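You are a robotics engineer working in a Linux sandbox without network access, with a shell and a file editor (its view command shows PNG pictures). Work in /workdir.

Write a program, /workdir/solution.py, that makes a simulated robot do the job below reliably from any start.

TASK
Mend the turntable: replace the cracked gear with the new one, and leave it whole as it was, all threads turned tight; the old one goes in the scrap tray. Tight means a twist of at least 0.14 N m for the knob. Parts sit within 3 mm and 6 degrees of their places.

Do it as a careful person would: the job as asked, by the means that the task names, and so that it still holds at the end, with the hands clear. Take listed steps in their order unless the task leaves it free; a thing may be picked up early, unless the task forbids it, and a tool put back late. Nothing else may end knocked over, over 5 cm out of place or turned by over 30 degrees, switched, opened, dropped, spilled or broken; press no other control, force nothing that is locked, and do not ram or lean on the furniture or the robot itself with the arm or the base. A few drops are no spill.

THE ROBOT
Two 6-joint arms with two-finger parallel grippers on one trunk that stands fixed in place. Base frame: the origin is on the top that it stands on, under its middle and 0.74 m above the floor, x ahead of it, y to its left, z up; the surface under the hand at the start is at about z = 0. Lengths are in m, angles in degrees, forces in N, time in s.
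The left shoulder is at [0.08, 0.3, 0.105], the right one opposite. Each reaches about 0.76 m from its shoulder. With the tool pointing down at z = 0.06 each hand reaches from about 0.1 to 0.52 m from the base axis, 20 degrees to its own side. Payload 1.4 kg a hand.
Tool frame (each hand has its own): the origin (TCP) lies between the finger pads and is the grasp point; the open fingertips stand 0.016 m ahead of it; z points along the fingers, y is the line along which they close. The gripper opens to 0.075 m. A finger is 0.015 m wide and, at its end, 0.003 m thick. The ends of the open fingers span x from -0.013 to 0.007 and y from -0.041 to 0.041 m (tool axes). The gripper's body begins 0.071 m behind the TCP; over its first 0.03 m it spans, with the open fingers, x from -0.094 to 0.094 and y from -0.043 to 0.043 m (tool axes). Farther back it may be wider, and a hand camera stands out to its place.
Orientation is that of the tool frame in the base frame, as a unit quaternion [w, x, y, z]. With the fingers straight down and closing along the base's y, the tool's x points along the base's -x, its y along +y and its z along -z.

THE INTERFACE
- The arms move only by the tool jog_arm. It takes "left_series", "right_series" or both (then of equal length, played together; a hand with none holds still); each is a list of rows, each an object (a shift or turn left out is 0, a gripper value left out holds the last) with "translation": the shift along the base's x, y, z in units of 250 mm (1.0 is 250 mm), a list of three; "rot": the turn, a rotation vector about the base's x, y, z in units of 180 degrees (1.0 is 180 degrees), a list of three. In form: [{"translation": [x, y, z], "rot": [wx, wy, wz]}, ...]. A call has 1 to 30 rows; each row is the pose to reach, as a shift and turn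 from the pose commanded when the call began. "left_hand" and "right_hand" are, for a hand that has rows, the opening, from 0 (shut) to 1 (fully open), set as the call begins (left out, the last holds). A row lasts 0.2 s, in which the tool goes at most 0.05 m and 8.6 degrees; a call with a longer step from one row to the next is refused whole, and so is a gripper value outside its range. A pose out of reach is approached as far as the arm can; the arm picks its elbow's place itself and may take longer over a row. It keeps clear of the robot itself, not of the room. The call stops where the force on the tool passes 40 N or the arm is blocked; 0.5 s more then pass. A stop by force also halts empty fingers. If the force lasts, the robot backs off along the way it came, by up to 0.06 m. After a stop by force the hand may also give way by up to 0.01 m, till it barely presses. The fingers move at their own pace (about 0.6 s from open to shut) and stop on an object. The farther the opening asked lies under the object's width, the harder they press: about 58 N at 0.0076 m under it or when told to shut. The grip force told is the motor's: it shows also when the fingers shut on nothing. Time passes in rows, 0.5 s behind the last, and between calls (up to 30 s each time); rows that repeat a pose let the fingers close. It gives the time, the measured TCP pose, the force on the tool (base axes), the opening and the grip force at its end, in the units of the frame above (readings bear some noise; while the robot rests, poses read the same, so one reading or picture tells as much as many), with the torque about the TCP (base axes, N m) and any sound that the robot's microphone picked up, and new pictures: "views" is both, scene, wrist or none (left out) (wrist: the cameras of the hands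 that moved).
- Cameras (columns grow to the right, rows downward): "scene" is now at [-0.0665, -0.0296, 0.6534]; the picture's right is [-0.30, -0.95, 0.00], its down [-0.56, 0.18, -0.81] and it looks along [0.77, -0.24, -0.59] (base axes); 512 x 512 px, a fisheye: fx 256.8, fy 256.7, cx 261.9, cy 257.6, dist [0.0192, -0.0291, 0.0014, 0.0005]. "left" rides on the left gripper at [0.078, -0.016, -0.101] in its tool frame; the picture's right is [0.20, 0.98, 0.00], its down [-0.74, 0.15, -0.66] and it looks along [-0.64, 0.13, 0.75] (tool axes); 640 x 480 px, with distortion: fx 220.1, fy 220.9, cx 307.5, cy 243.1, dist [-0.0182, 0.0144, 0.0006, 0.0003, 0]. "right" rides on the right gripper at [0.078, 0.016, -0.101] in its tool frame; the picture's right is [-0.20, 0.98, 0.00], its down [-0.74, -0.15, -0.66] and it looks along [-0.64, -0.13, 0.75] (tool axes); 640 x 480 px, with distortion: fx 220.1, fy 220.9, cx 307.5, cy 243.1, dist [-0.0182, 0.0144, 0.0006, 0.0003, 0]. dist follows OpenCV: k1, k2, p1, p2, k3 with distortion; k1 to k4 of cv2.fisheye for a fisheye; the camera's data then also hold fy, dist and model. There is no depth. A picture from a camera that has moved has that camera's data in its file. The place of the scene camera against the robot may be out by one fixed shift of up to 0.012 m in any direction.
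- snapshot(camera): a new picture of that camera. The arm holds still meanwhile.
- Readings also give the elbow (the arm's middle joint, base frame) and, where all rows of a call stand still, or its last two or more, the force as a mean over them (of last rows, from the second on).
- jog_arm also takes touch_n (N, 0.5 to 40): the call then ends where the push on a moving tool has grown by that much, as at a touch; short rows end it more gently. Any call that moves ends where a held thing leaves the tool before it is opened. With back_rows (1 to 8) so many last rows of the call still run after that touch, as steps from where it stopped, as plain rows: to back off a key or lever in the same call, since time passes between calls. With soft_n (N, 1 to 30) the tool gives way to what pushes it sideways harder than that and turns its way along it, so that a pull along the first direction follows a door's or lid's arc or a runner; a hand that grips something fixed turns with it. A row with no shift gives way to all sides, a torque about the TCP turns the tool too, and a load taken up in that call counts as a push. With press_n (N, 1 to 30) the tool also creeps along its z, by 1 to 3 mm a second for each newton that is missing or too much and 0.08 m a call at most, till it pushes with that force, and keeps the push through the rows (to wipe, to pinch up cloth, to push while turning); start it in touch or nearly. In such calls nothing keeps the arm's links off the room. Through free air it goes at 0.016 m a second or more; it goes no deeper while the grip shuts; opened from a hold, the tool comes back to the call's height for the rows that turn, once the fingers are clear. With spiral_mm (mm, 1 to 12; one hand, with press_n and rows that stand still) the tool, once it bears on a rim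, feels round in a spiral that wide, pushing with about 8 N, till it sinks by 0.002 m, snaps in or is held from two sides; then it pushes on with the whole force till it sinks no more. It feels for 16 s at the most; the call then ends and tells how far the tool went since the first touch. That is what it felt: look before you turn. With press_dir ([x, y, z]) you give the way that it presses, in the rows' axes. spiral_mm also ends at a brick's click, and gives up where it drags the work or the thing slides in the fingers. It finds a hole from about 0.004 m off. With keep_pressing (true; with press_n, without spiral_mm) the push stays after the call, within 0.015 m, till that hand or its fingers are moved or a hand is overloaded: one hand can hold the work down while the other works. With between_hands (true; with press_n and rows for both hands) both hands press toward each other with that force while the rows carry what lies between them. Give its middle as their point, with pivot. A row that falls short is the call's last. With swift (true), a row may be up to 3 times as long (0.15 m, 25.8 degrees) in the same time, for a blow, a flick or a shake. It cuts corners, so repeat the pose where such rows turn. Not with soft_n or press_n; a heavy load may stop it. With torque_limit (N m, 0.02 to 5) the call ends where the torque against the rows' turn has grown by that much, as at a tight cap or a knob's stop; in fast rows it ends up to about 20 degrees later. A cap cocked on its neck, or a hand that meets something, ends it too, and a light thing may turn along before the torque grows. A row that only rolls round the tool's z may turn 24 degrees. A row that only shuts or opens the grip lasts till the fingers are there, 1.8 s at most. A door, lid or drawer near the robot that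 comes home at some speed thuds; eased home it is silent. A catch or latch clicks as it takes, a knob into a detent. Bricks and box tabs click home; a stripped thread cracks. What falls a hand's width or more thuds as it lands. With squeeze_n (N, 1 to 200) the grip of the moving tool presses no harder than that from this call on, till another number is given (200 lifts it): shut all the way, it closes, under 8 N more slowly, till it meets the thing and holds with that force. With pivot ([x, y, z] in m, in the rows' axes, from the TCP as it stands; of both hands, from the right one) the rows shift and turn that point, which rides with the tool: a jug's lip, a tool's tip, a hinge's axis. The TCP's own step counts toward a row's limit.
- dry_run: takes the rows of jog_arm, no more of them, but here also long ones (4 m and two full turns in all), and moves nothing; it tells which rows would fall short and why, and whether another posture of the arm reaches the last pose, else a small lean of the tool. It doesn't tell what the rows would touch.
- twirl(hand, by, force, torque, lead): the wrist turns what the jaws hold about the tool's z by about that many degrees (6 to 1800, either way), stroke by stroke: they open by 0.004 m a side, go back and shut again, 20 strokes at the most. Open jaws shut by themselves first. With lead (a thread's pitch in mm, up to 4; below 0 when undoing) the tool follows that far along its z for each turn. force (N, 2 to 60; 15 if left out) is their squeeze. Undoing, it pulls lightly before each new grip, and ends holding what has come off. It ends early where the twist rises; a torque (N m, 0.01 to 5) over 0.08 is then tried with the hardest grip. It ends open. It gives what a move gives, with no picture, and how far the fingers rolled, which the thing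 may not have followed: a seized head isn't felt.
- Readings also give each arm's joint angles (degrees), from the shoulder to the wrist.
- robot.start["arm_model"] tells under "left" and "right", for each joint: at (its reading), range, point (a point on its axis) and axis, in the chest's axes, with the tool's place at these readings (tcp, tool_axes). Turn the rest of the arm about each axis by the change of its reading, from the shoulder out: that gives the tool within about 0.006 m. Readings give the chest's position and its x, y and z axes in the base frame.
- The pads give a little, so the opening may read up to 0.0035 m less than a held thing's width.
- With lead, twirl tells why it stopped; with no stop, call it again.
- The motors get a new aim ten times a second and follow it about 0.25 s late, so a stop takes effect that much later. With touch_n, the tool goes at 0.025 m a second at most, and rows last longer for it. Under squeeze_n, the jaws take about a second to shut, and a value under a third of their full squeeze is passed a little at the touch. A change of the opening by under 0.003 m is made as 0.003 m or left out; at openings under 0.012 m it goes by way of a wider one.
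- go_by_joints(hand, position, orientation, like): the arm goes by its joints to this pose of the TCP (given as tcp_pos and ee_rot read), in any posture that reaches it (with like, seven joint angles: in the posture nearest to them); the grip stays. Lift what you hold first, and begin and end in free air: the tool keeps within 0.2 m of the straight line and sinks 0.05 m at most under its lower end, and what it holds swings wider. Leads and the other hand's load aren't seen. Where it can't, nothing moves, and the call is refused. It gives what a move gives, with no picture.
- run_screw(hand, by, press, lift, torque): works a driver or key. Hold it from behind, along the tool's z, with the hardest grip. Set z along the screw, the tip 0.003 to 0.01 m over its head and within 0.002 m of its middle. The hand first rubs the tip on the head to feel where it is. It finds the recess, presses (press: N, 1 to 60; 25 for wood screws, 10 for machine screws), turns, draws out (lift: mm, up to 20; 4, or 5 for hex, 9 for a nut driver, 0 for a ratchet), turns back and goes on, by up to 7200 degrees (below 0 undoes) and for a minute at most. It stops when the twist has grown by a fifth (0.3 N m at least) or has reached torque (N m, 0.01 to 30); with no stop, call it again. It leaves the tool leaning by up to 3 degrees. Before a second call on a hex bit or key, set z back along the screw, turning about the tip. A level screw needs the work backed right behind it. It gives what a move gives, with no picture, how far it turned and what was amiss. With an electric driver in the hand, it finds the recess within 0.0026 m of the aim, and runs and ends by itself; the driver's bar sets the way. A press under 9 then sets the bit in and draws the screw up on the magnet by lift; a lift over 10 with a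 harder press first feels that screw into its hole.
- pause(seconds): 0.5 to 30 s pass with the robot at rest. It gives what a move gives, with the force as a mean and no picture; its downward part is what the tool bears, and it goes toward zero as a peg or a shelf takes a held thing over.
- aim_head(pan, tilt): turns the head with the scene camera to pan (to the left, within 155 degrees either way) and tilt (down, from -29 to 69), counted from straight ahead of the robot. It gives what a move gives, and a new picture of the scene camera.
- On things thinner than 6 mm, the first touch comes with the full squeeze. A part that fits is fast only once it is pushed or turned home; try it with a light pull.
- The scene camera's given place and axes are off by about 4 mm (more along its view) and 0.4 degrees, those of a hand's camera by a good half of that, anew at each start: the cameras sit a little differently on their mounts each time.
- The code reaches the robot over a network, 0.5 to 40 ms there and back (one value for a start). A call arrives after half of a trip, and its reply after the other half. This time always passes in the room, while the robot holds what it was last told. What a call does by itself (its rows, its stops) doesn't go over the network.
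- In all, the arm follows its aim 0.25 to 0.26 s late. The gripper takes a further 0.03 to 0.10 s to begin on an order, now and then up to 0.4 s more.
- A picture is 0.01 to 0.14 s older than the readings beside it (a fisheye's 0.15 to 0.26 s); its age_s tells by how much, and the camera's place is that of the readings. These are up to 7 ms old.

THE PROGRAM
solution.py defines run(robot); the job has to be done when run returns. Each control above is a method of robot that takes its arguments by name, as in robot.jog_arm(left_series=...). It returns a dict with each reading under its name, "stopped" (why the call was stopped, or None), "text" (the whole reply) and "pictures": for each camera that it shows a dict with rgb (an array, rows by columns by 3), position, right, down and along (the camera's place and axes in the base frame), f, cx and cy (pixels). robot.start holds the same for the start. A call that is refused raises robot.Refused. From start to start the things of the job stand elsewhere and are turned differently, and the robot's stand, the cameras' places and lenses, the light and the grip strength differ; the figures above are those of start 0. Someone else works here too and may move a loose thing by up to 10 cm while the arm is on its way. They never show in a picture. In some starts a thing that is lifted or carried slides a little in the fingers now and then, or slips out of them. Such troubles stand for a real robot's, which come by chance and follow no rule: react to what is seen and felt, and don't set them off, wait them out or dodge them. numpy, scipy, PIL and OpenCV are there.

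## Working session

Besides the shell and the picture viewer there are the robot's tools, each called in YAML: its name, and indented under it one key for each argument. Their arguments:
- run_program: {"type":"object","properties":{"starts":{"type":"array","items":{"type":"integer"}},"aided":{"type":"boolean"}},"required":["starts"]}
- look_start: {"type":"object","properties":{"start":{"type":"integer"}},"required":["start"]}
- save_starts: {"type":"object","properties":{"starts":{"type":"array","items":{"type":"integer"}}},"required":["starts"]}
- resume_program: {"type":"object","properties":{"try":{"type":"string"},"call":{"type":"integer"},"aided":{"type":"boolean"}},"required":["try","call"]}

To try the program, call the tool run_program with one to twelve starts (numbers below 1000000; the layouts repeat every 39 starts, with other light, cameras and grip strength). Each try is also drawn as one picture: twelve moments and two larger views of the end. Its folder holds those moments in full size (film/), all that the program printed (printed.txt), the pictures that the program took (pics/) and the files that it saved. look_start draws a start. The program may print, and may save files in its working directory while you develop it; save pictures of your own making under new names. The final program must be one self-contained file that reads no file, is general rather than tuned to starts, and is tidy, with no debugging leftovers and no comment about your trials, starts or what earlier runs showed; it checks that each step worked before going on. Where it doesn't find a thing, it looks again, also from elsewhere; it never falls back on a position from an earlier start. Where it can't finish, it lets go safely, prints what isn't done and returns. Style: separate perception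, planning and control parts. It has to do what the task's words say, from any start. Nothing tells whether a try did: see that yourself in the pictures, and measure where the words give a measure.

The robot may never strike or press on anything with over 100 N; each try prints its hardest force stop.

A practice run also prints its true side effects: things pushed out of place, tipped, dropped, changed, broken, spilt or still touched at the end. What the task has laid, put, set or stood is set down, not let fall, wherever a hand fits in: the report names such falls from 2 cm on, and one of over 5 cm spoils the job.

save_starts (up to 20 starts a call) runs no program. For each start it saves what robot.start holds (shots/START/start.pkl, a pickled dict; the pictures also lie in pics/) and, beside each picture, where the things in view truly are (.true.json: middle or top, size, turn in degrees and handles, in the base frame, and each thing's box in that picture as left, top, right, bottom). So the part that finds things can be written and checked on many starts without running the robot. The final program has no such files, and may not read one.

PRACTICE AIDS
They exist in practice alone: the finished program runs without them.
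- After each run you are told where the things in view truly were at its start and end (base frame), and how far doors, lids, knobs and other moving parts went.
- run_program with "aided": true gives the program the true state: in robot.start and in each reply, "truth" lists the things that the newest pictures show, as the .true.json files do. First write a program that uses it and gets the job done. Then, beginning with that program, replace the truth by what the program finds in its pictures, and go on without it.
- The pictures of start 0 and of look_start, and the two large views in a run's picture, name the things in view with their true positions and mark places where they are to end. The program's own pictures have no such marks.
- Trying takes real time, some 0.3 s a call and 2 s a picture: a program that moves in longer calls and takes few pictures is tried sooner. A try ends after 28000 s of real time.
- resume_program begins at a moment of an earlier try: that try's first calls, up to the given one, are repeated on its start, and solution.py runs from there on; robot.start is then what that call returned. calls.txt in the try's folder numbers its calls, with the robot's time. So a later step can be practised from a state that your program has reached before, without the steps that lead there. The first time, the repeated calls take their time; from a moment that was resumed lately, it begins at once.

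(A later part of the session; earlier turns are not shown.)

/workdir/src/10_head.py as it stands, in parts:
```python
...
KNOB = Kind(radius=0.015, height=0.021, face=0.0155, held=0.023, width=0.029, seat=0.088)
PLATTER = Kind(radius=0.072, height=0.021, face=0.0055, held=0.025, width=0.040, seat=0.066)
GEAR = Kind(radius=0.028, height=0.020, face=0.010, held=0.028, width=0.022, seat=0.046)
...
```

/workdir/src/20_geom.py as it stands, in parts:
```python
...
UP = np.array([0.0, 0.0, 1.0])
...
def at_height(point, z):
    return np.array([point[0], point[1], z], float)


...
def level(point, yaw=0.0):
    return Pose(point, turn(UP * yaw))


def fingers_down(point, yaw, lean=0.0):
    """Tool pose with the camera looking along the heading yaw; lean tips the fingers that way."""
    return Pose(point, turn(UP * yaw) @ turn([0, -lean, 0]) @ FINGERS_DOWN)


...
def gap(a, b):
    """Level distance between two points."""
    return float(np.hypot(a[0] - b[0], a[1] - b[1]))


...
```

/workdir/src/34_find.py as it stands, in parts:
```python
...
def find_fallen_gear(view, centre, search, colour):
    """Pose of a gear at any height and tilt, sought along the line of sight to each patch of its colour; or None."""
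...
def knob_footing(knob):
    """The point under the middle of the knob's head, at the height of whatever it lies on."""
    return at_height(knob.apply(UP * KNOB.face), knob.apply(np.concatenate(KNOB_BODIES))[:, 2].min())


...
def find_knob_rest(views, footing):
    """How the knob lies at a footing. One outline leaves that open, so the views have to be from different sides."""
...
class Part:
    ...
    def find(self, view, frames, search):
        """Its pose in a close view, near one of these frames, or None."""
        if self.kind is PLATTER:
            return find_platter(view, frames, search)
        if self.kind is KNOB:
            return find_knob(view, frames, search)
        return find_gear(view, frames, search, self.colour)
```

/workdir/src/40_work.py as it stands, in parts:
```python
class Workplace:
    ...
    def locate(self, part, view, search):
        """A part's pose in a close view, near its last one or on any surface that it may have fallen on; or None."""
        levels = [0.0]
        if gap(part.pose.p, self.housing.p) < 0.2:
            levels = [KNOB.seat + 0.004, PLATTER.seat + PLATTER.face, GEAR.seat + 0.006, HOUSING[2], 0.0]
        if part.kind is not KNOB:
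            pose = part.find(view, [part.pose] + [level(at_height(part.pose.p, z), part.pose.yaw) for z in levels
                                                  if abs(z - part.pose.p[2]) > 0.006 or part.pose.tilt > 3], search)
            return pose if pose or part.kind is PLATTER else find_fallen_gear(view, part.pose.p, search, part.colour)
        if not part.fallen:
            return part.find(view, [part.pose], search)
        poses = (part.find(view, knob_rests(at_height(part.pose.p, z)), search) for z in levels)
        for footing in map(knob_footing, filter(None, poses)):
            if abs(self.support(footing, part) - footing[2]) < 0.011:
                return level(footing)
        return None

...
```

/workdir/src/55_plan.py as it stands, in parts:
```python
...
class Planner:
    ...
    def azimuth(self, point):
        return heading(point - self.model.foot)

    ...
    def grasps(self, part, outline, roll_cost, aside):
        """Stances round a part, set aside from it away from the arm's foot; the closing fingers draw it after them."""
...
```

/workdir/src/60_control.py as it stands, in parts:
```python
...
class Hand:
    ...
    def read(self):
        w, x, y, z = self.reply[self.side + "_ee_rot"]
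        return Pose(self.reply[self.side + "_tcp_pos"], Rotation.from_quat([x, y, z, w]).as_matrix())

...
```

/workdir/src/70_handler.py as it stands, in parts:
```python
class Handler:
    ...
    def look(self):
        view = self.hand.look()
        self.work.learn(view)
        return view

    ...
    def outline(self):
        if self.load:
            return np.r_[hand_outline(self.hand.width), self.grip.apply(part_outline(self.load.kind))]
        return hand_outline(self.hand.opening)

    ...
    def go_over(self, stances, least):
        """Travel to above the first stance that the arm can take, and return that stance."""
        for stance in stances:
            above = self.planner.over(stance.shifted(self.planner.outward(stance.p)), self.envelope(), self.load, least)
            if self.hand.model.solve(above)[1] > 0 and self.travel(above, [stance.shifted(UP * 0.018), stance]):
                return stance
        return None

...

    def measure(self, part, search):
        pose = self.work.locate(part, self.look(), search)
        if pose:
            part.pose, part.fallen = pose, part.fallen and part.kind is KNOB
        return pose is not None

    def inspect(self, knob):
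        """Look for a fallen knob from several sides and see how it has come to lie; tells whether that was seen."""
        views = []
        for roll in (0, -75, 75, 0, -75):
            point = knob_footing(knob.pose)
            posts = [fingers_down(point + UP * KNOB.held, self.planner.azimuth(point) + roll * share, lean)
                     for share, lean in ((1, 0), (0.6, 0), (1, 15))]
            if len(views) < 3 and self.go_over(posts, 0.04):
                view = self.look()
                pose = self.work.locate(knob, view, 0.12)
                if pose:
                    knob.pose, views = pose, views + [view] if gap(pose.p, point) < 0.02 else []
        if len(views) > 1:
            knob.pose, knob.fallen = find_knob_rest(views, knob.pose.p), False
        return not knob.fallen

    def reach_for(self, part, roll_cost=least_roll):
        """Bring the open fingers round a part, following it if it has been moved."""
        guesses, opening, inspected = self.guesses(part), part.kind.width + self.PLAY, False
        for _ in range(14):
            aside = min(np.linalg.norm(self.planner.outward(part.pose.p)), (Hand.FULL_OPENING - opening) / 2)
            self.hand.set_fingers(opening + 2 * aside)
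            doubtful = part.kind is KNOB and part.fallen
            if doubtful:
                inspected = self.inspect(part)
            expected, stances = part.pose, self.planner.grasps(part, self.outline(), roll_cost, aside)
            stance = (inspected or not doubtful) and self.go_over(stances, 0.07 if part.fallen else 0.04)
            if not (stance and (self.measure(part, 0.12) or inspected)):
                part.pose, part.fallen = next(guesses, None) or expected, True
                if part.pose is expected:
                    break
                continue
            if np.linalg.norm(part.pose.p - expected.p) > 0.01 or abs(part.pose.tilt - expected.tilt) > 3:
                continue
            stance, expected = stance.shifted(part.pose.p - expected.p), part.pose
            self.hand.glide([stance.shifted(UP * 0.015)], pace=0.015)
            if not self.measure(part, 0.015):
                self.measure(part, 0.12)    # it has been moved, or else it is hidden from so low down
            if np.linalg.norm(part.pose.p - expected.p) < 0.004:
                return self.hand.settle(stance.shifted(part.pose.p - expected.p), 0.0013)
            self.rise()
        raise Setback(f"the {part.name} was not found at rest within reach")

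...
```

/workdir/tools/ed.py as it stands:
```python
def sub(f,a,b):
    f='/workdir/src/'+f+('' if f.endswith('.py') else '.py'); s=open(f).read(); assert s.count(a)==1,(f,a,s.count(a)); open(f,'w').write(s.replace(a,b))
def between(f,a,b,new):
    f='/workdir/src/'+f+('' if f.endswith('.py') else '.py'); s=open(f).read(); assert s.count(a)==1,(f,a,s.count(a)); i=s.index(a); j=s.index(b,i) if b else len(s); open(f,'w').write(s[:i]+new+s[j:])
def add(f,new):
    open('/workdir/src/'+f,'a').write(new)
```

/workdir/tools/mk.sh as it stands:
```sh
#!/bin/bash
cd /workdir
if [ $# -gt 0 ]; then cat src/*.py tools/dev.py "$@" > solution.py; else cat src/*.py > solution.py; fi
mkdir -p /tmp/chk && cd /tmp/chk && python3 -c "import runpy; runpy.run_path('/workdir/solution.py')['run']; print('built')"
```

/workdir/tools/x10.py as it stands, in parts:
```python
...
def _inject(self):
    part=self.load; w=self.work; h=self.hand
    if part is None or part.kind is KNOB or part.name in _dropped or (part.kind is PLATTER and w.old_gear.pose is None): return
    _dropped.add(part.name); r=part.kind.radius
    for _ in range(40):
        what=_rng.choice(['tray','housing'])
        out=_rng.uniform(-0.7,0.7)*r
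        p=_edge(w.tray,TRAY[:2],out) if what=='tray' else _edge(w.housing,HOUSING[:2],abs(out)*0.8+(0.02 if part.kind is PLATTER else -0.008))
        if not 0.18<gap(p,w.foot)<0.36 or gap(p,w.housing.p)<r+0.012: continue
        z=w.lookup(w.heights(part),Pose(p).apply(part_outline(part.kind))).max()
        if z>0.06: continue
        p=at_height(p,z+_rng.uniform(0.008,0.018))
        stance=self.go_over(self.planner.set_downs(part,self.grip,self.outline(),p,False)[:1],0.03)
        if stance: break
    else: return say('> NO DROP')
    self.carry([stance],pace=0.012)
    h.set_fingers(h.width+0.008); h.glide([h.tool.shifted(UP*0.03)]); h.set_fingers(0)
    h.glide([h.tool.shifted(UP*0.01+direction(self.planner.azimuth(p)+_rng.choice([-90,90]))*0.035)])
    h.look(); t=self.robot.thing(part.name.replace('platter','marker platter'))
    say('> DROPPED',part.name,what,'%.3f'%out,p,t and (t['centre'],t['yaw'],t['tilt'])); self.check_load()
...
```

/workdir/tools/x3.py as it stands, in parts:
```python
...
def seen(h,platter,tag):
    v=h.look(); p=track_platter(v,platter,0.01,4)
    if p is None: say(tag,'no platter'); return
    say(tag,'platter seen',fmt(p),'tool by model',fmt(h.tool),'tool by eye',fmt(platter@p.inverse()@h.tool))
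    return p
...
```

View /workdir/view/a.png

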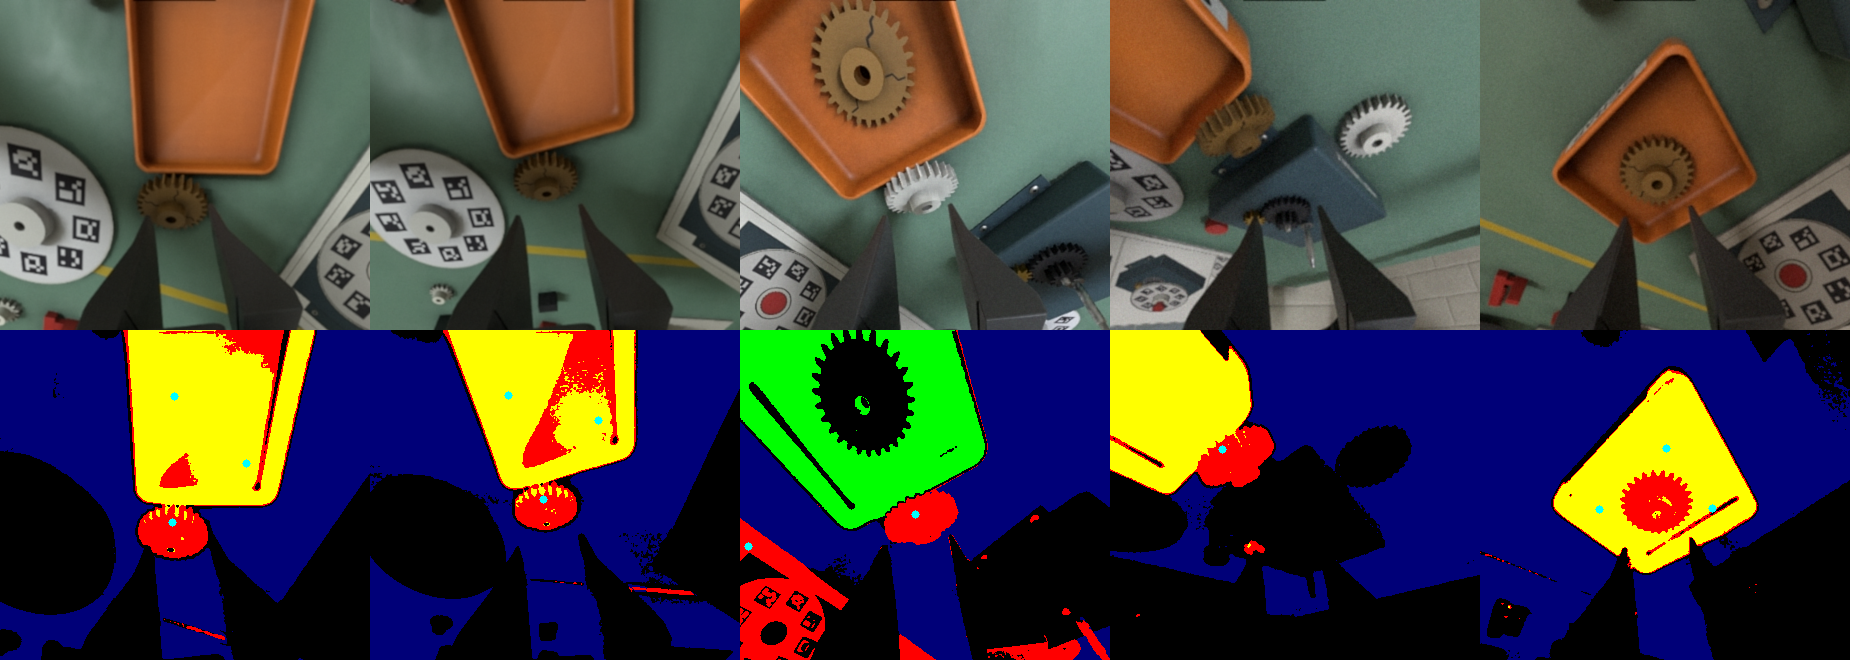

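```bash
cd /workdir; cat > /tmp/e.py <<'E'
exec(open('/workdir/tools/ed.py').read())
between('40_work','        if part.kind is not KNOB:\n            pose = part.find','        if not part.fallen:','''        if part.kind is not KNOB:
            frames = [level(at_height(part.pose.p, z), part.pose.yaw) for z in levels
                      if abs(z - part.pose.p[2]) > 0.006 or part.pose.tilt > 3]
            leaning = part.kind is GEAR and part.fallen and find_fallen_gear(view, part.pose.p, search, part.colour)
            return leaning or part.find(view, [part.pose] + frames, search)
''')
between('70_handler','    def measure(self, part, search):','    def reach_for(','''    def measure(self, part, search):
        pose = self.work.locate(part, self.look(), search)
        part.pose = pose or part.pose
        return pose is not None

    def vantages(self, part, rolls, height):
        """Bring the hand over a fallen part from one side after another, following it as it is made out."""
        for roll in rolls:
            point = knob_footing(part.pose) if part.kind is KNOB else part.pose.p
            posts = [fingers_down(point + UP * part.kind.held, self.planner.azimuth(point) + roll * share, lean)
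                     for share, lean in ((1, 0), (0.6, 0), (1, 15))]
            if self.go_over(posts, height):
                yield point

    def inspect(self, part):
        """Look for a fallen part from several sides and see how it has come to lie; tells whether that was seen."""
        if part.kind is not KNOB:
            part.fallen = not any(self.measure(part, 0.12) for _ in self.vantages(part, (0, -90, 90), 0.07))
            return not part.fallen
        views = []
        for point in self.vantages(part, (0, -75, 75, 0, -75), 0.04):
            view = self.look()
            pose = self.work.locate(part, view, 0.12)
            if pose:
                part.pose, views = pose, views + [view] if gap(pose.p, point) < 0.02 else []
            if len(views) == 3:
                break
        if len(views) > 1:
            part.pose, part.fallen = find_knob_rest(views, part.pose.p), False
        return not part.fallen

''')
between('70_handler','            doubtful = part.kind is KNOB and part.fallen','            if not (stance and','''            if part.fallen:
                inspected = self.inspect(part)
            expected, stances = part.pose, self.planner.grasps(part, self.outline(), roll_cost, aside)
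            stance = not (part.kind is KNOB and part.fallen) and self.go_over(stances, 0.04)
''')
E
python3 /tmp/e.py; python3 tools/lint.py; sed -n '/def reach_for/,/def holds/p' src/70_handler.py; diff <(cat bak/src7/*.py) <(cat src/*.py) | wc -l
```

```text
undefined set() set()
unused [] []
long [] lines 1647
    def reach_for(self, part, roll_cost=least_roll):
        """Bring the open fingers round a part, following it if it has been moved."""
        guesses, opening, inspected = self.guesses(part), part.kind.width + self.PLAY, False
        for _ in range(14):
            aside = min(np.linalg.norm(self.planner.outward(part.pose.p)), (Hand.FULL_OPENING - opening) / 2)
            self.hand.set_fingers(opening + 2 * aside)
            if part.fallen:
                inspected = self.inspect(part)
            expected, stances = part.pose, self.planner.grasps(part, self.outline(), roll_cost, aside)
            stance = not (part.kind is KNOB and part.fallen) and self.go_over(stances, 0.04)
            if not (stance and (self.measure(part, 0.12) or inspected)):
                part.pose, part.fallen = next(guesses, None) or expected, True
                if part.pose is expected:
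                    break
                continue
            if np.linalg.norm(part.pose.p - expected.p) > 0.01 or abs(part.pose.tilt - expected.tilt) > 3:
                continue
            stance, expected = stance.shifted(part.pose.p - expected.p), part.pose
            self.hand.glide([stance.shifted(UP * 0.015)], pace=0.015)
            if not self.measure(part, 0.015):
                self.measure(part, 0.12)    # it has been moved, or else it is hidden from so low down
            if np.linalg.norm(part.pose.p - expected.p) < 0.004:
                return self.hand.settle(stance.shifted(part.pose.p - expected.p), 0.0013)
            self.rise()
        raise Setback(f"the {part.name} was not found at rest within reach")

    def holds(self, part):
103
```

```bash
cd /workdir; python3 - <<'E'
s=open('tools/x10.py').read()
s=s.replace("abs(out)*0.8+(0.02 if part.kind is PLATTER else -0.008))","abs(out)*0.8+0.02 if part.kind is PLATTER else _rng.choice([-0.02,-0.03,0.024,0.035]))")
s=s.replace("_rng.choice(['tray','housing'])","_rng.choice(['tray','tray','housing'])").replace("if z>0.06: continue","if z>0.06 or (part.kind is GEAR and what=='tray' and z>0.03): continue")
s=s.replace("p=at_height(p,z+_rng.uniform(0.008,0.018))","p=at_height(p,z+_rng.uniform(0.006,0.014))")
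open('tools/x10.py','w').write(s)
E
tools/mk.sh tools/x6.py tools/x10.py
```

```text
built
```

run_program:
  starts: [209,2,20,33,36,5,14,26]
  aided: true

```text
start 209: the program ran to its end; ended at 503 s after 374 calls; force stops 0; side effects: none; picture: runs/056_start209/film.png
truly, at the start (base frame, m): new gear middle [0.154, -0.161, 0.01], turned 87.0 degrees; marker platter middle [0.277, -0.1, 0.077], turned -90.0 degrees; knob middle [0.277, -0.1, 0.098], turned -90.0 degrees; scrap tray top [0.292, -0.294, 0.004], turned -89.0 degrees; scrap tray middle [0.292, -0.294, 0.014], turned -89.0 degrees; leaflet middle [0.54, -0.082, 0.133], turned -85.0 degrees; rubber pad middle [0.367, -0.535, 0.012], turned -75.0 degrees; toothed rack middle [0.282, -0.576, 0.017], turned -85.0 degrees; pinion middle [0.217, -0.54, 0.009], turned 0.0 degrees; gripper finger middle [0.377, -0.615, 0.043], turned -100.0 degrees; servo middle [0.215, -0.62, 0.025], turned -78.0 degrees
truly, at the end (base frame, m): idler wheel middle [0.277, -0.136, 0.047], turned -90.0 degrees; marker platter middle [0.277, -0.1, 0.077], turned -90.0 degrees; knob middle [0.277, -0.1, 0.098], turned 34.0 degrees; cracked gear middle [0.308, -0.297, 0.014], turned -133.0 degrees; scrap tray top [0.292, -0.294, 0.004], turned -89.0 degrees; scrap tray middle [0.292, -0.294, 0.014], turned -89.0 degrees; rubber pad middle [0.367, -0.535, 0.012], turned -75.0 degrees; pinion middle [0.217, -0.54, 0.009], turned 0.0 degrees; toothed rack middle [0.282, -0.576, 0.017], turned -85.0 degrees; leaflet middle [0.54, -0.082, 0.133], turned -85.0 degrees; gripper finger middle [0.377, -0.615, 0.043], turned -100.0 degrees; servo middle [0.215, -0.62, 0.025], turned -78.0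 degrees
Trouble at 'put the cracked gear in the scrap tray': the cracked gear slipped out of the fingers.
Trouble at 'fit the new gear': the new gear slipped out of the fingers.
Trouble at 'fit the platter': the platter slipped out of the fingers.
The turntable is mended.

start 2: the program ran to its end; ended at 533 s after 380 calls; force stops 0; side effects: none; picture: runs/056_start2/film.png
truly, at the start (base frame, m): new gear middle [0.225, -0.348, 0.01], turned 72.0 degrees; marker platter middle [0.267, -0.158, 0.077], turned -45.0 degrees; knob middle [0.267, -0.158, 0.098], turned -45.0 degrees; scrap tray top [0.422, -0.306, 0.004], turned -62.0 degrees; scrap tray middle [0.422, -0.306, 0.014], turned -62.0 degrees; leaflet middle [0.485, -0.057, 0.133], turned -47.0 degrees; pinion middle [0.535, -0.511, 0.009], turned 45.0 degrees; rubber pad middle [0.638, -0.402, 0.012], turned -30.0 degrees; toothed rack middle [0.606, -0.491, 0.017], turned -40.0 degrees; servo middle [0.591, -0.569, 0.025], turned -33.0 degrees; gripper finger middle [0.701, -0.451, 0.043], turned -55.0 degrees
truly, at the end (base frame, m): marker platter middle [0.266, -0.158, 0.077], turned -45.0 degrees; knob middle [0.267, -0.158, 0.098], turned 120.0 degrees; cracked gear middle [0.428, -0.302, 0.014], turned -98.0 degrees; scrap tray top [0.423, -0.305, 0.004], turned -62.0 degrees; scrap tray middle [0.423, -0.305, 0.014], turned -62.0 degrees; leaflet middle [0.485, -0.056, 0.133], turned -47.0 degrees; pinion middle [0.535, -0.511, 0.009], turned 45.0 degrees; rubber pad middle [0.638, -0.402, 0.012], turned -30.0 degrees; servo middle [0.591, -0.569, 0.025], turned -33.0 degrees
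Trouble at 'put the cracked gear in the scrap tray': the cracked gear slipped out of the fingers.
Trouble at 'fit the new gear': the new gear slipped out of the fingers.
Trouble at 'fit the platter': the platter slipped out of the fingers.
The turntable is mended.

start 20: the program ran to its end; ended at 467 s after 352 calls; force stops 0; side effects: none; picture: runs/056_start20/film.png
truly, at the start (base frame, m): new gear middle [0.358, -0.44, 0.01], turned -140.0 degrees; marker platter middle [0.267, -0.158, 0.077], turned -45.0 degrees; knob middle [0.267, -0.158, 0.098], turned -45.0 degrees; scrap tray top [0.43, -0.263, 0.004], turned -55.0 degrees; scrap tray middle [0.43, -0.263, 0.014], turned -55.0 degrees; leaflet middle [0.475, -0.018, 0.133], turned -46.0 degrees; pinion middle [0.535, -0.511, 0.009], turned 45.0 degrees; rubber pad middle [0.638, -0.402, 0.012], turned -30.0 degrees; gripper finger middle [0.701, -0.451, 0.043], turned -55.0 degrees
truly, at the end (base frame, m): marker platter middle [0.267, -0.158, 0.077], turned -45.0 degrees; knob middle [0.267, -0.158, 0.098], turned 62.0 degrees; cracked gear middle [0.435, -0.268, 0.014], turned -74.0 degrees; scrap tray top [0.43, -0.263, 0.004], turned -55.0 degrees; scrap tray middle [0.43, -0.263, 0.014], turned -55.0 degrees; leaflet middle [0.475, -0.018, 0.133], turned -46.0 degrees; rubber pad middle [0.638, -0.402, 0.012], turned -30.0 degrees; servo middle [0.591, -0.569, 0.025], turned -33.0 degrees
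Trouble at 'put the cracked gear in the scrap tray': the cracked gear slipped out of the fingers.
Trouble at 'fit the new gear': the new gear slipped out of the fingers.
Trouble at 'fit the platter': the platter slipped out of the fingers.
The turntable is mended.

start 33: the program ran to its end; ended at 479 s after 350 calls; force stops 0; side effects: none; picture: runs/056_start33/film.png
truly, at the start (base frame, m): new gear middle [0.144, -0.157, 0.01], turned -138.0 degrees; marker platter middle [0.277, -0.1, 0.077], turned -90.0 degrees; knob middle [0.277, -0.1, 0.098], turned -90.0 degrees; scrap tray top [0.333, -0.268, 0.004], turned -68.0 degrees; scrap tray middle [0.333, -0.268, 0.014], turned -68.0 degrees; leaflet middle [0.56, -0.195, 0.133], turned -86.0 degrees; rubber pad middle [0.367, -0.535, 0.012], turned -75.0 degrees; toothed rack middle [0.282, -0.576, 0.017], turned -85.0 degrees; pinion middle [0.217, -0.54, 0.009], turned 0.0 degrees; gripper finger middle [0.377, -0.615, 0.043], turned -100.0 degrees; servo middle [0.215, -0.62, 0.025], turned -78.0 degrees
truly, at the end (base frame, m): idler wheel middle [0.277, -0.136, 0.047], turned -90.0 degrees; marker platter middle [0.277, -0.1, 0.077], turned -90.0 degrees; knob middle [0.277, -0.1, 0.098], turned 53.0 degrees; cracked gear middle [0.336, -0.273, 0.014], turned -117.0 degrees; scrap tray top [0.333, -0.268, 0.004], turned -68.0 degrees; scrap tray middle [0.333, -0.268, 0.014], turned -68.0 degrees; leaflet middle [0.56, -0.195, 0.133], turned -86.0 degrees; rubber pad middle [0.367, -0.535, 0.012], turned -75.0 degrees; pinion middle [0.217, -0.54, 0.009], turned 0.0 degrees; toothed rack middle [0.282, -0.576, 0.017], turned -85.0 degrees; gripper finger middle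 [0.377, -0.615, 0.043], turned -100.0 degrees; servo middle [0.215, -0.62, 0.025], turned -78.0 degrees
Trouble at 'put the cracked gear in the scrap tray': the cracked gear slipped out of the fingers.
Trouble at 'fit the new gear': the new gear slipped out of the fingers.
Trouble at 'fit the platter': the platter slipped out of the fingers.
The turntable is mended.

start 36: the program ran to its end; ended at 471 s after 351 calls; force stops 0; side effects: none; picture: runs/056_start36/film.png
truly, at the start (base frame, m): new gear middle [0.177, -0.136, 0.01], turned 7.0 degrees; marker platter middle [0.277, -0.1, 0.077], turned -90.0 degrees; knob middle [0.277, -0.1, 0.098], turned -90.0 degrees; scrap tray top [0.253, -0.297, 0.004], turned -91.0 degrees; scrap tray middle [0.253, -0.297, 0.014], turned -91.0 degrees; leaflet middle [0.598, -0.17, 0.133], turned -92.0 degrees; rubber pad middle [0.367, -0.535, 0.012], turned -75.0 degrees; toothed rack middle [0.282, -0.576, 0.017], turned -85.0 degrees; pinion middle [0.217, -0.54, 0.009], turned 0.0 degrees; gripper finger middle [0.377, -0.615, 0.043], turned -100.0 degrees; servo middle [0.215, -0.62, 0.025], turned -78.0 degrees
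truly, at the end (base frame, m): idler wheel middle [0.277, -0.136, 0.047], turned -90.0 degrees; marker platter middle [0.277, -0.1, 0.077], turned -91.0 degrees; knob middle [0.277, -0.1, 0.098], turned 63.0 degrees; cracked gear middle [0.254, -0.302, 0.014], turned 161.0 degrees; scrap tray top [0.253, -0.297, 0.004], turned -91.0 degrees; scrap tray middle [0.253, -0.297, 0.014], turned -91.0 degrees; rubber pad middle [0.367, -0.535, 0.012], turned -75.0 degrees; pinion middle [0.217, -0.54, 0.009], turned 0.0 degrees; toothed rack middle [0.282, -0.576, 0.017], turned -85.0 degrees; leaflet middle [0.598, -0.17, 0.133], turned -92.0 degrees; gripper finger middle [0.377, -0.615, 0.043], turned -100.0 degrees; servo middle [0.215, -0.62, 0.025], turned -78.0 degrees
Trouble at 'put the cracked gear in the scrap tray': the cracked gear slipped out of the fingers.
Trouble at 'fit the new gear': the new gear slipped out of the fingers.
Trouble at 'fit the platter': the platter slipped out of the fingers.
The turntable is mended.

start 5: the program ran to its end; ended at 517 s after 395 calls; force stops 0; side effects: none; picture: runs/056_start5/film.png
truly, at the start (base frame, m): new gear middle [0.303, -0.28, 0.01], turned 138.0 degrees; marker platter middle [0.277, -0.1, 0.077], turned -90.0 degrees; knob middle [0.277, -0.1, 0.098], turned -90.0 degrees; scrap tray top [0.436, -0.301, 0.004], turned -67.0 degrees; scrap tray middle [0.436, -0.301, 0.014], turned -67.0 degrees; rubber pad middle [0.367, -0.535, 0.012], turned -75.0 degrees; leaflet middle [0.518, 0.003, 0.133], turned -91.0 degrees; toothed rack middle [0.282, -0.576, 0.017], turned -85.0 degrees; pinion middle [0.217, -0.54, 0.009], turned 0.0 degrees; gripper finger middle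 [0.377, -0.615, 0.043], turned -100.0 degrees; servo middle [0.215, -0.62, 0.025], turned -78.0 degrees
truly, at the end (base frame, m): idler wheel middle [0.277, -0.136, 0.047], turned -90.0 degrees; marker platter middle [0.277, -0.1, 0.077], turned -90.0 degrees; knob middle [0.277, -0.1, 0.098], turned -132.0 degrees; cracked gear middle [0.44, -0.308, 0.014], turned -59.0 degrees; scrap tray top [0.436, -0.301, 0.004], turned -67.0 degrees; scrap tray middle [0.436, -0.301, 0.014], turned -67.0 degrees; rubber pad middle [0.367, -0.535, 0.012], turned -75.0 degrees; pinion middle [0.217, -0.54, 0.009], turned 0.0 degrees; toothed rack middle [0.282, -0.576, 0.017], turned -85.0 degrees; leaflet middle [0.518, 0.003, 0.133], turned -91.0 degrees; gripper finger middle [0.377, -0.615, 0.043], turned -100.0 degrees; servo middle [0.215, -0.62, 0.025], turned -78.0 degrees
Trouble at 'put the cracked gear in the scrap tray': the cracked gear slipped out of the fingers.
Trouble at 'fit the new gear': the new gear slipped out of the fingers.
Trouble at 'fit the platter': the platter slipped out of the fingers.
The turntable is mended.

start 14: the program ran to its end; ended at 492 s after 373 calls; force stops 0; side effects: none; picture: runs/056_start14/film.png
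truly, at the start (base frame, m): new gear middle [0.154, -0.161, 0.01], turned 87.0 degrees; marker platter middle [0.277, -0.1, 0.077], turned -90.0 degrees; knob middle [0.277, -0.1, 0.098], turned -90.0 degrees; scrap tray top [0.292, -0.294, 0.004], turned -89.0 degrees; scrap tray middle [0.292, -0.294, 0.014], turned -89.0 degrees; leaflet middle [0.54, -0.082, 0.133], turned -85.0 degrees; rubber pad middle [0.367, -0.535, 0.012], turned -75.0 degrees; toothed rack middle [0.282, -0.576, 0.017], turned -85.0 degrees; pinion middle [0.217, -0.54, 0.009], turned 0.0 degrees; gripper finger middle [0.377, -0.615, 0.043], turned -100.0 degrees; servo middle [0.215, -0.62, 0.025], turned -78.0 degrees
truly, at the end (base frame, m): idler wheel middle [0.277, -0.136, 0.047], turned -90.0 degrees; marker platter middle [0.277, -0.1, 0.077], turned -90.0 degrees; knob middle [0.277, -0.1, 0.098], turned 50.0 degrees; cracked gear middle [0.291, -0.295, 0.014], turned -135.0 degrees; scrap tray top [0.292, -0.294, 0.004], turned -89.0 degrees; scrap tray middle [0.292, -0.294, 0.014], turned -89.0 degrees; rubber pad middle [0.367, -0.535, 0.012], turned -75.0 degrees; pinion middle [0.217, -0.54, 0.009], turned 0.0 degrees; toothed rack middle [0.282, -0.576, 0.017], turned -85.0 degrees; leaflet middle [0.54, -0.082, 0.133], turned -85.0 degrees; gripper finger middle [0.377, -0.615, 0.043], turned -100.0 degrees; servo middle [0.215, -0.62, 0.025], turned -78.0 degrees
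Trouble at 'put the cracked gear in the scrap tray': the cracked gear slipped out of the fingers.
Trouble at 'fit the new gear': the new gear slipped out of the fingers.
Trouble at 'fit the platter': the platter slipped out of the fingers.
The turntable is mended.

start 26: the program ran to its end; ended at 486 s after 374 calls; force stops 0; side effects: none; picture: runs/056_start26/film.png
truly, at the start (base frame, m): new gear middle [0.307, -0.342, 0.01], turned -88.0 degrees; marker platter middle [0.267, -0.158, 0.077], turned -45.0 degrees; knob middle [0.267, -0.158, 0.098], turned -45.0 degrees; scrap tray top [0.456, -0.21, 0.004], turned -69.0 degrees; scrap tray middle [0.456, -0.21, 0.014], turned -69.0 degrees; pinion middle [0.535, -0.511, 0.009], turned 45.0 degrees; rubber pad middle [0.638, -0.402, 0.012], turned -30.0 degrees; leaflet middle [0.487, 0.064, 0.133], turned -48.0 degrees; servo middle [0.591, -0.569, 0.025], turned -33.0 degrees
truly, at the end (base frame, m): marker platter middle [0.267, -0.157, 0.077], turned -46.0 degrees; knob middle [0.267, -0.158, 0.098], turned 99.0 degrees; cracked gear middle [0.46, -0.209, 0.014], turned -65.0 degrees; scrap tray top [0.456, -0.21, 0.004], turned -69.0 degrees; scrap tray middle [0.456, -0.21, 0.014], turned -69.0 degrees; leaflet middle [0.487, 0.064, 0.133], turned -48.0 degrees; pinion middle [0.535, -0.511, 0.009], turned 45.0 degrees; rubber pad middle [0.638, -0.402, 0.012], turned -30.0 degrees; servo middle [0.591, -0.569, 0.025], turned -33.0 degrees
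Trouble at 'put the cracked gear in the scrap tray': the cracked gear slipped out of the fingers.
Trouble at 'fit the new gear': the new gear slipped out of the fingers.
Trouble at 'fit the platter': the platter slipped out of the fingers.
The turntable is mended.
```

```bash
cd /workdir; mkdir -p bak/src8 && cp src/*.py bak/src8/; ls -d runs/056*; for s in 209 2 20 33 36 5 14 26; do grep -h DROPPED runs/056_start$s/dev.txt | sed -E 's/> DROPPED //; s/\[ ?[-0-9. ]+\] //' | tr '\n' ';'; echo; done; python3 tools/lint.py
```

```text
runs/056_start14
runs/056_start2
runs/056_start20
runs/056_start209
runs/056_start26
runs/056_start33
runs/056_start36
runs/056_start5
cracked gear housing 0.004 ([0.233, 0.012, 0.026], -64.0, 41);new gear tray 0.012 ([0.274, -0.218, 0.025], 24.0, 37);platter tray -0.010 ([0.339, -0.307, 0.039], -141.0, 0);
cracked gear tray 0.012 ([0.351, -0.342, 0.01], -75.0, 0);new gear housing 0.015 ([0.35, -0.096, 0.01], 60.0, 0);platter tray 0.016 ([0.359, -0.271, 0.043], -69.0, 4);
cracked gear tray 0.000 ([0.382, -0.239, 0.038], -68.0, 0);new gear tray -0.010 ([0.423, -0.324, 0.038], -117.0, 0);platter tray -0.047 ([0.42, -0.245, 0.039], -67.0, 0);
cracked gear tray -0.008 ([0.418, -0.327, 0.01], 141.0, 0);new gear tray -0.001 ([0.428, -0.318, 0.01], 101.0, 0);platter tray -0.030 ([0.376, -0.285, 0.039], -132.0, 0);
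cracked gear housing 0.018 ([0.214, -0.035, 0.046], -91.0, 0);new gear housing 0.012 ([0.385, -0.178, 0.023], 1.0, 18);platter housing 0.044 ([0.257, -0.244, 0.042], -116.0, 4);
cracked gear housing 0.003 ([0.345, -0.166, 0.046], -108.0, 0);new gear tray -0.007 ([0.387, -0.293, 0.038], 134.0, 0);platter housing -0.038 ([0.139, -0.106, 0.029], -87.0, 15);
cracked gear tray 0.017 ([0.37, -0.283, 0.01], -133.0, 0);new gear housing 0.019 ([0.226, -0.076, 0.046], 50.0, 0);platter housing 0.050 ([0.135, -0.096, 0.011], -65.0, 0);
cracked gear housing 0.020 ([0.258, -0.081, 0.046], -31.0, 0);new gear housing 0.009 ([0.26, -0.087, 0.046], -30.0, 0);platter housing 0.002 ([0.246, -0.299, 0.032], -70.0, 19);
undefined set() set()
unused [] []
long [] lines 1647
```

```bash
cd /workdir; tools/mk.sh; wc -l solution.py; grep -nE "open\(|pickle|truth|say\(|import |print\(" solution.py; echo; grep -nE "#" solution.py | cut -c1-170; cp solution.py bak/final_c.py
```

```text
built
1647 solution.py
5:from contextlib import suppress
6:from dataclasses import dataclass
7:from functools import cached_property, lru_cache
8:from itertools import chain, product
10:import cv2
11:import numpy as np
12:from scipy import ndimage
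13:from scipy.optimize import least_squares
14:from scipy.spatial.transform import Rotation
1623:                print(f"Trouble at '{name}': {setback}.")
1640:        print("Nothing is done: the turntable is nowhere to be seen.")
1647:    print("Not done: " + ", ".join(name for name, _ in steps) + "." if steps else "The turntable is mended.")

22:    face: float       # height of the plane by which the cameras find it
23:    held: float       # height of the tool's origin when it is gripped
24:    width: float      # between the fingers
25:    seat: float       # height of its underside on the turntable
42:HOUSING = (0.070, 0.085, 0.036)    # half its length, half its width, its height
47:SQUARE_GRIP = 170    # the least angle between the z axes of the tool and of a part that sits square in the fingers
50:# ---------------------------------------------------------------- geometry
157:    wall: float = np.inf    # its thickness, if it is hollow
172:# -------------------------------------------------------------- perception
187:        self.shown = np.ones_like(self.red)    # zero where the robot itself may be in the way
220:        paint = np.clip((0.31 * red - 0.55 * blue) / 0.4, 0, 1.3) * (bright > -0.3)    # the share of yellow line
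342:    image[::2] += 0.5    # keeps the correlation defined where the picture is blank
431:KNOB_BODIES = (cylinder(KNOB.width / 2, 0.0105, 0.020), cylinder(0.008, 0, 0.0105))    # its head and its stem
494:    weights = np.clip(scores.max(1) - 0.75, 1e-6, 0.15)    # a view that shows it only in part counts for less
527:    fallen: bool = False    # it may lie any way up
633:# ---------------------------------------------------------------- planning
753:    STEEPEST = 36    # the lean at which the hand still clears the bench
754:    POSTURES = [(roll, 0) for roll in range(-105, 106, 15)] + [(0, -15)]    # the hand's roll and lean
755:    POSTURES += product(range(-90, 91, 30), (15, 30))      # these reach far out, or close up to something tall
756:    POSTURES += product((-60, -45, 45, 60), (-15, -25))    # these reach in close to the arm's own foot
905:# ----------------------------------------------------------------- control
914:    BEARING = 6    # N: more than friction alone shows in a slow descent
1042:    PLAY = 0.016    # how much wider than a part the fingers open
1185:                self.measure(part, 0.12)    # it has been moved, or else it is hidden from so low down
1277:# -------------------------------------------------------------------- task
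1292:    STROKE = 90    # the hand rolls this far to either side as it works the knob
1293:    TIGHT = 0.4    # N m: the 0.14 that is asked, the friction in the reading and a margin
1299:        self.strokes = self.thread = 0    # the strokes from the knob to its seat, and those of the whole thread
1440:        self.unscrew()    # it may have dropped back on to its thread
```

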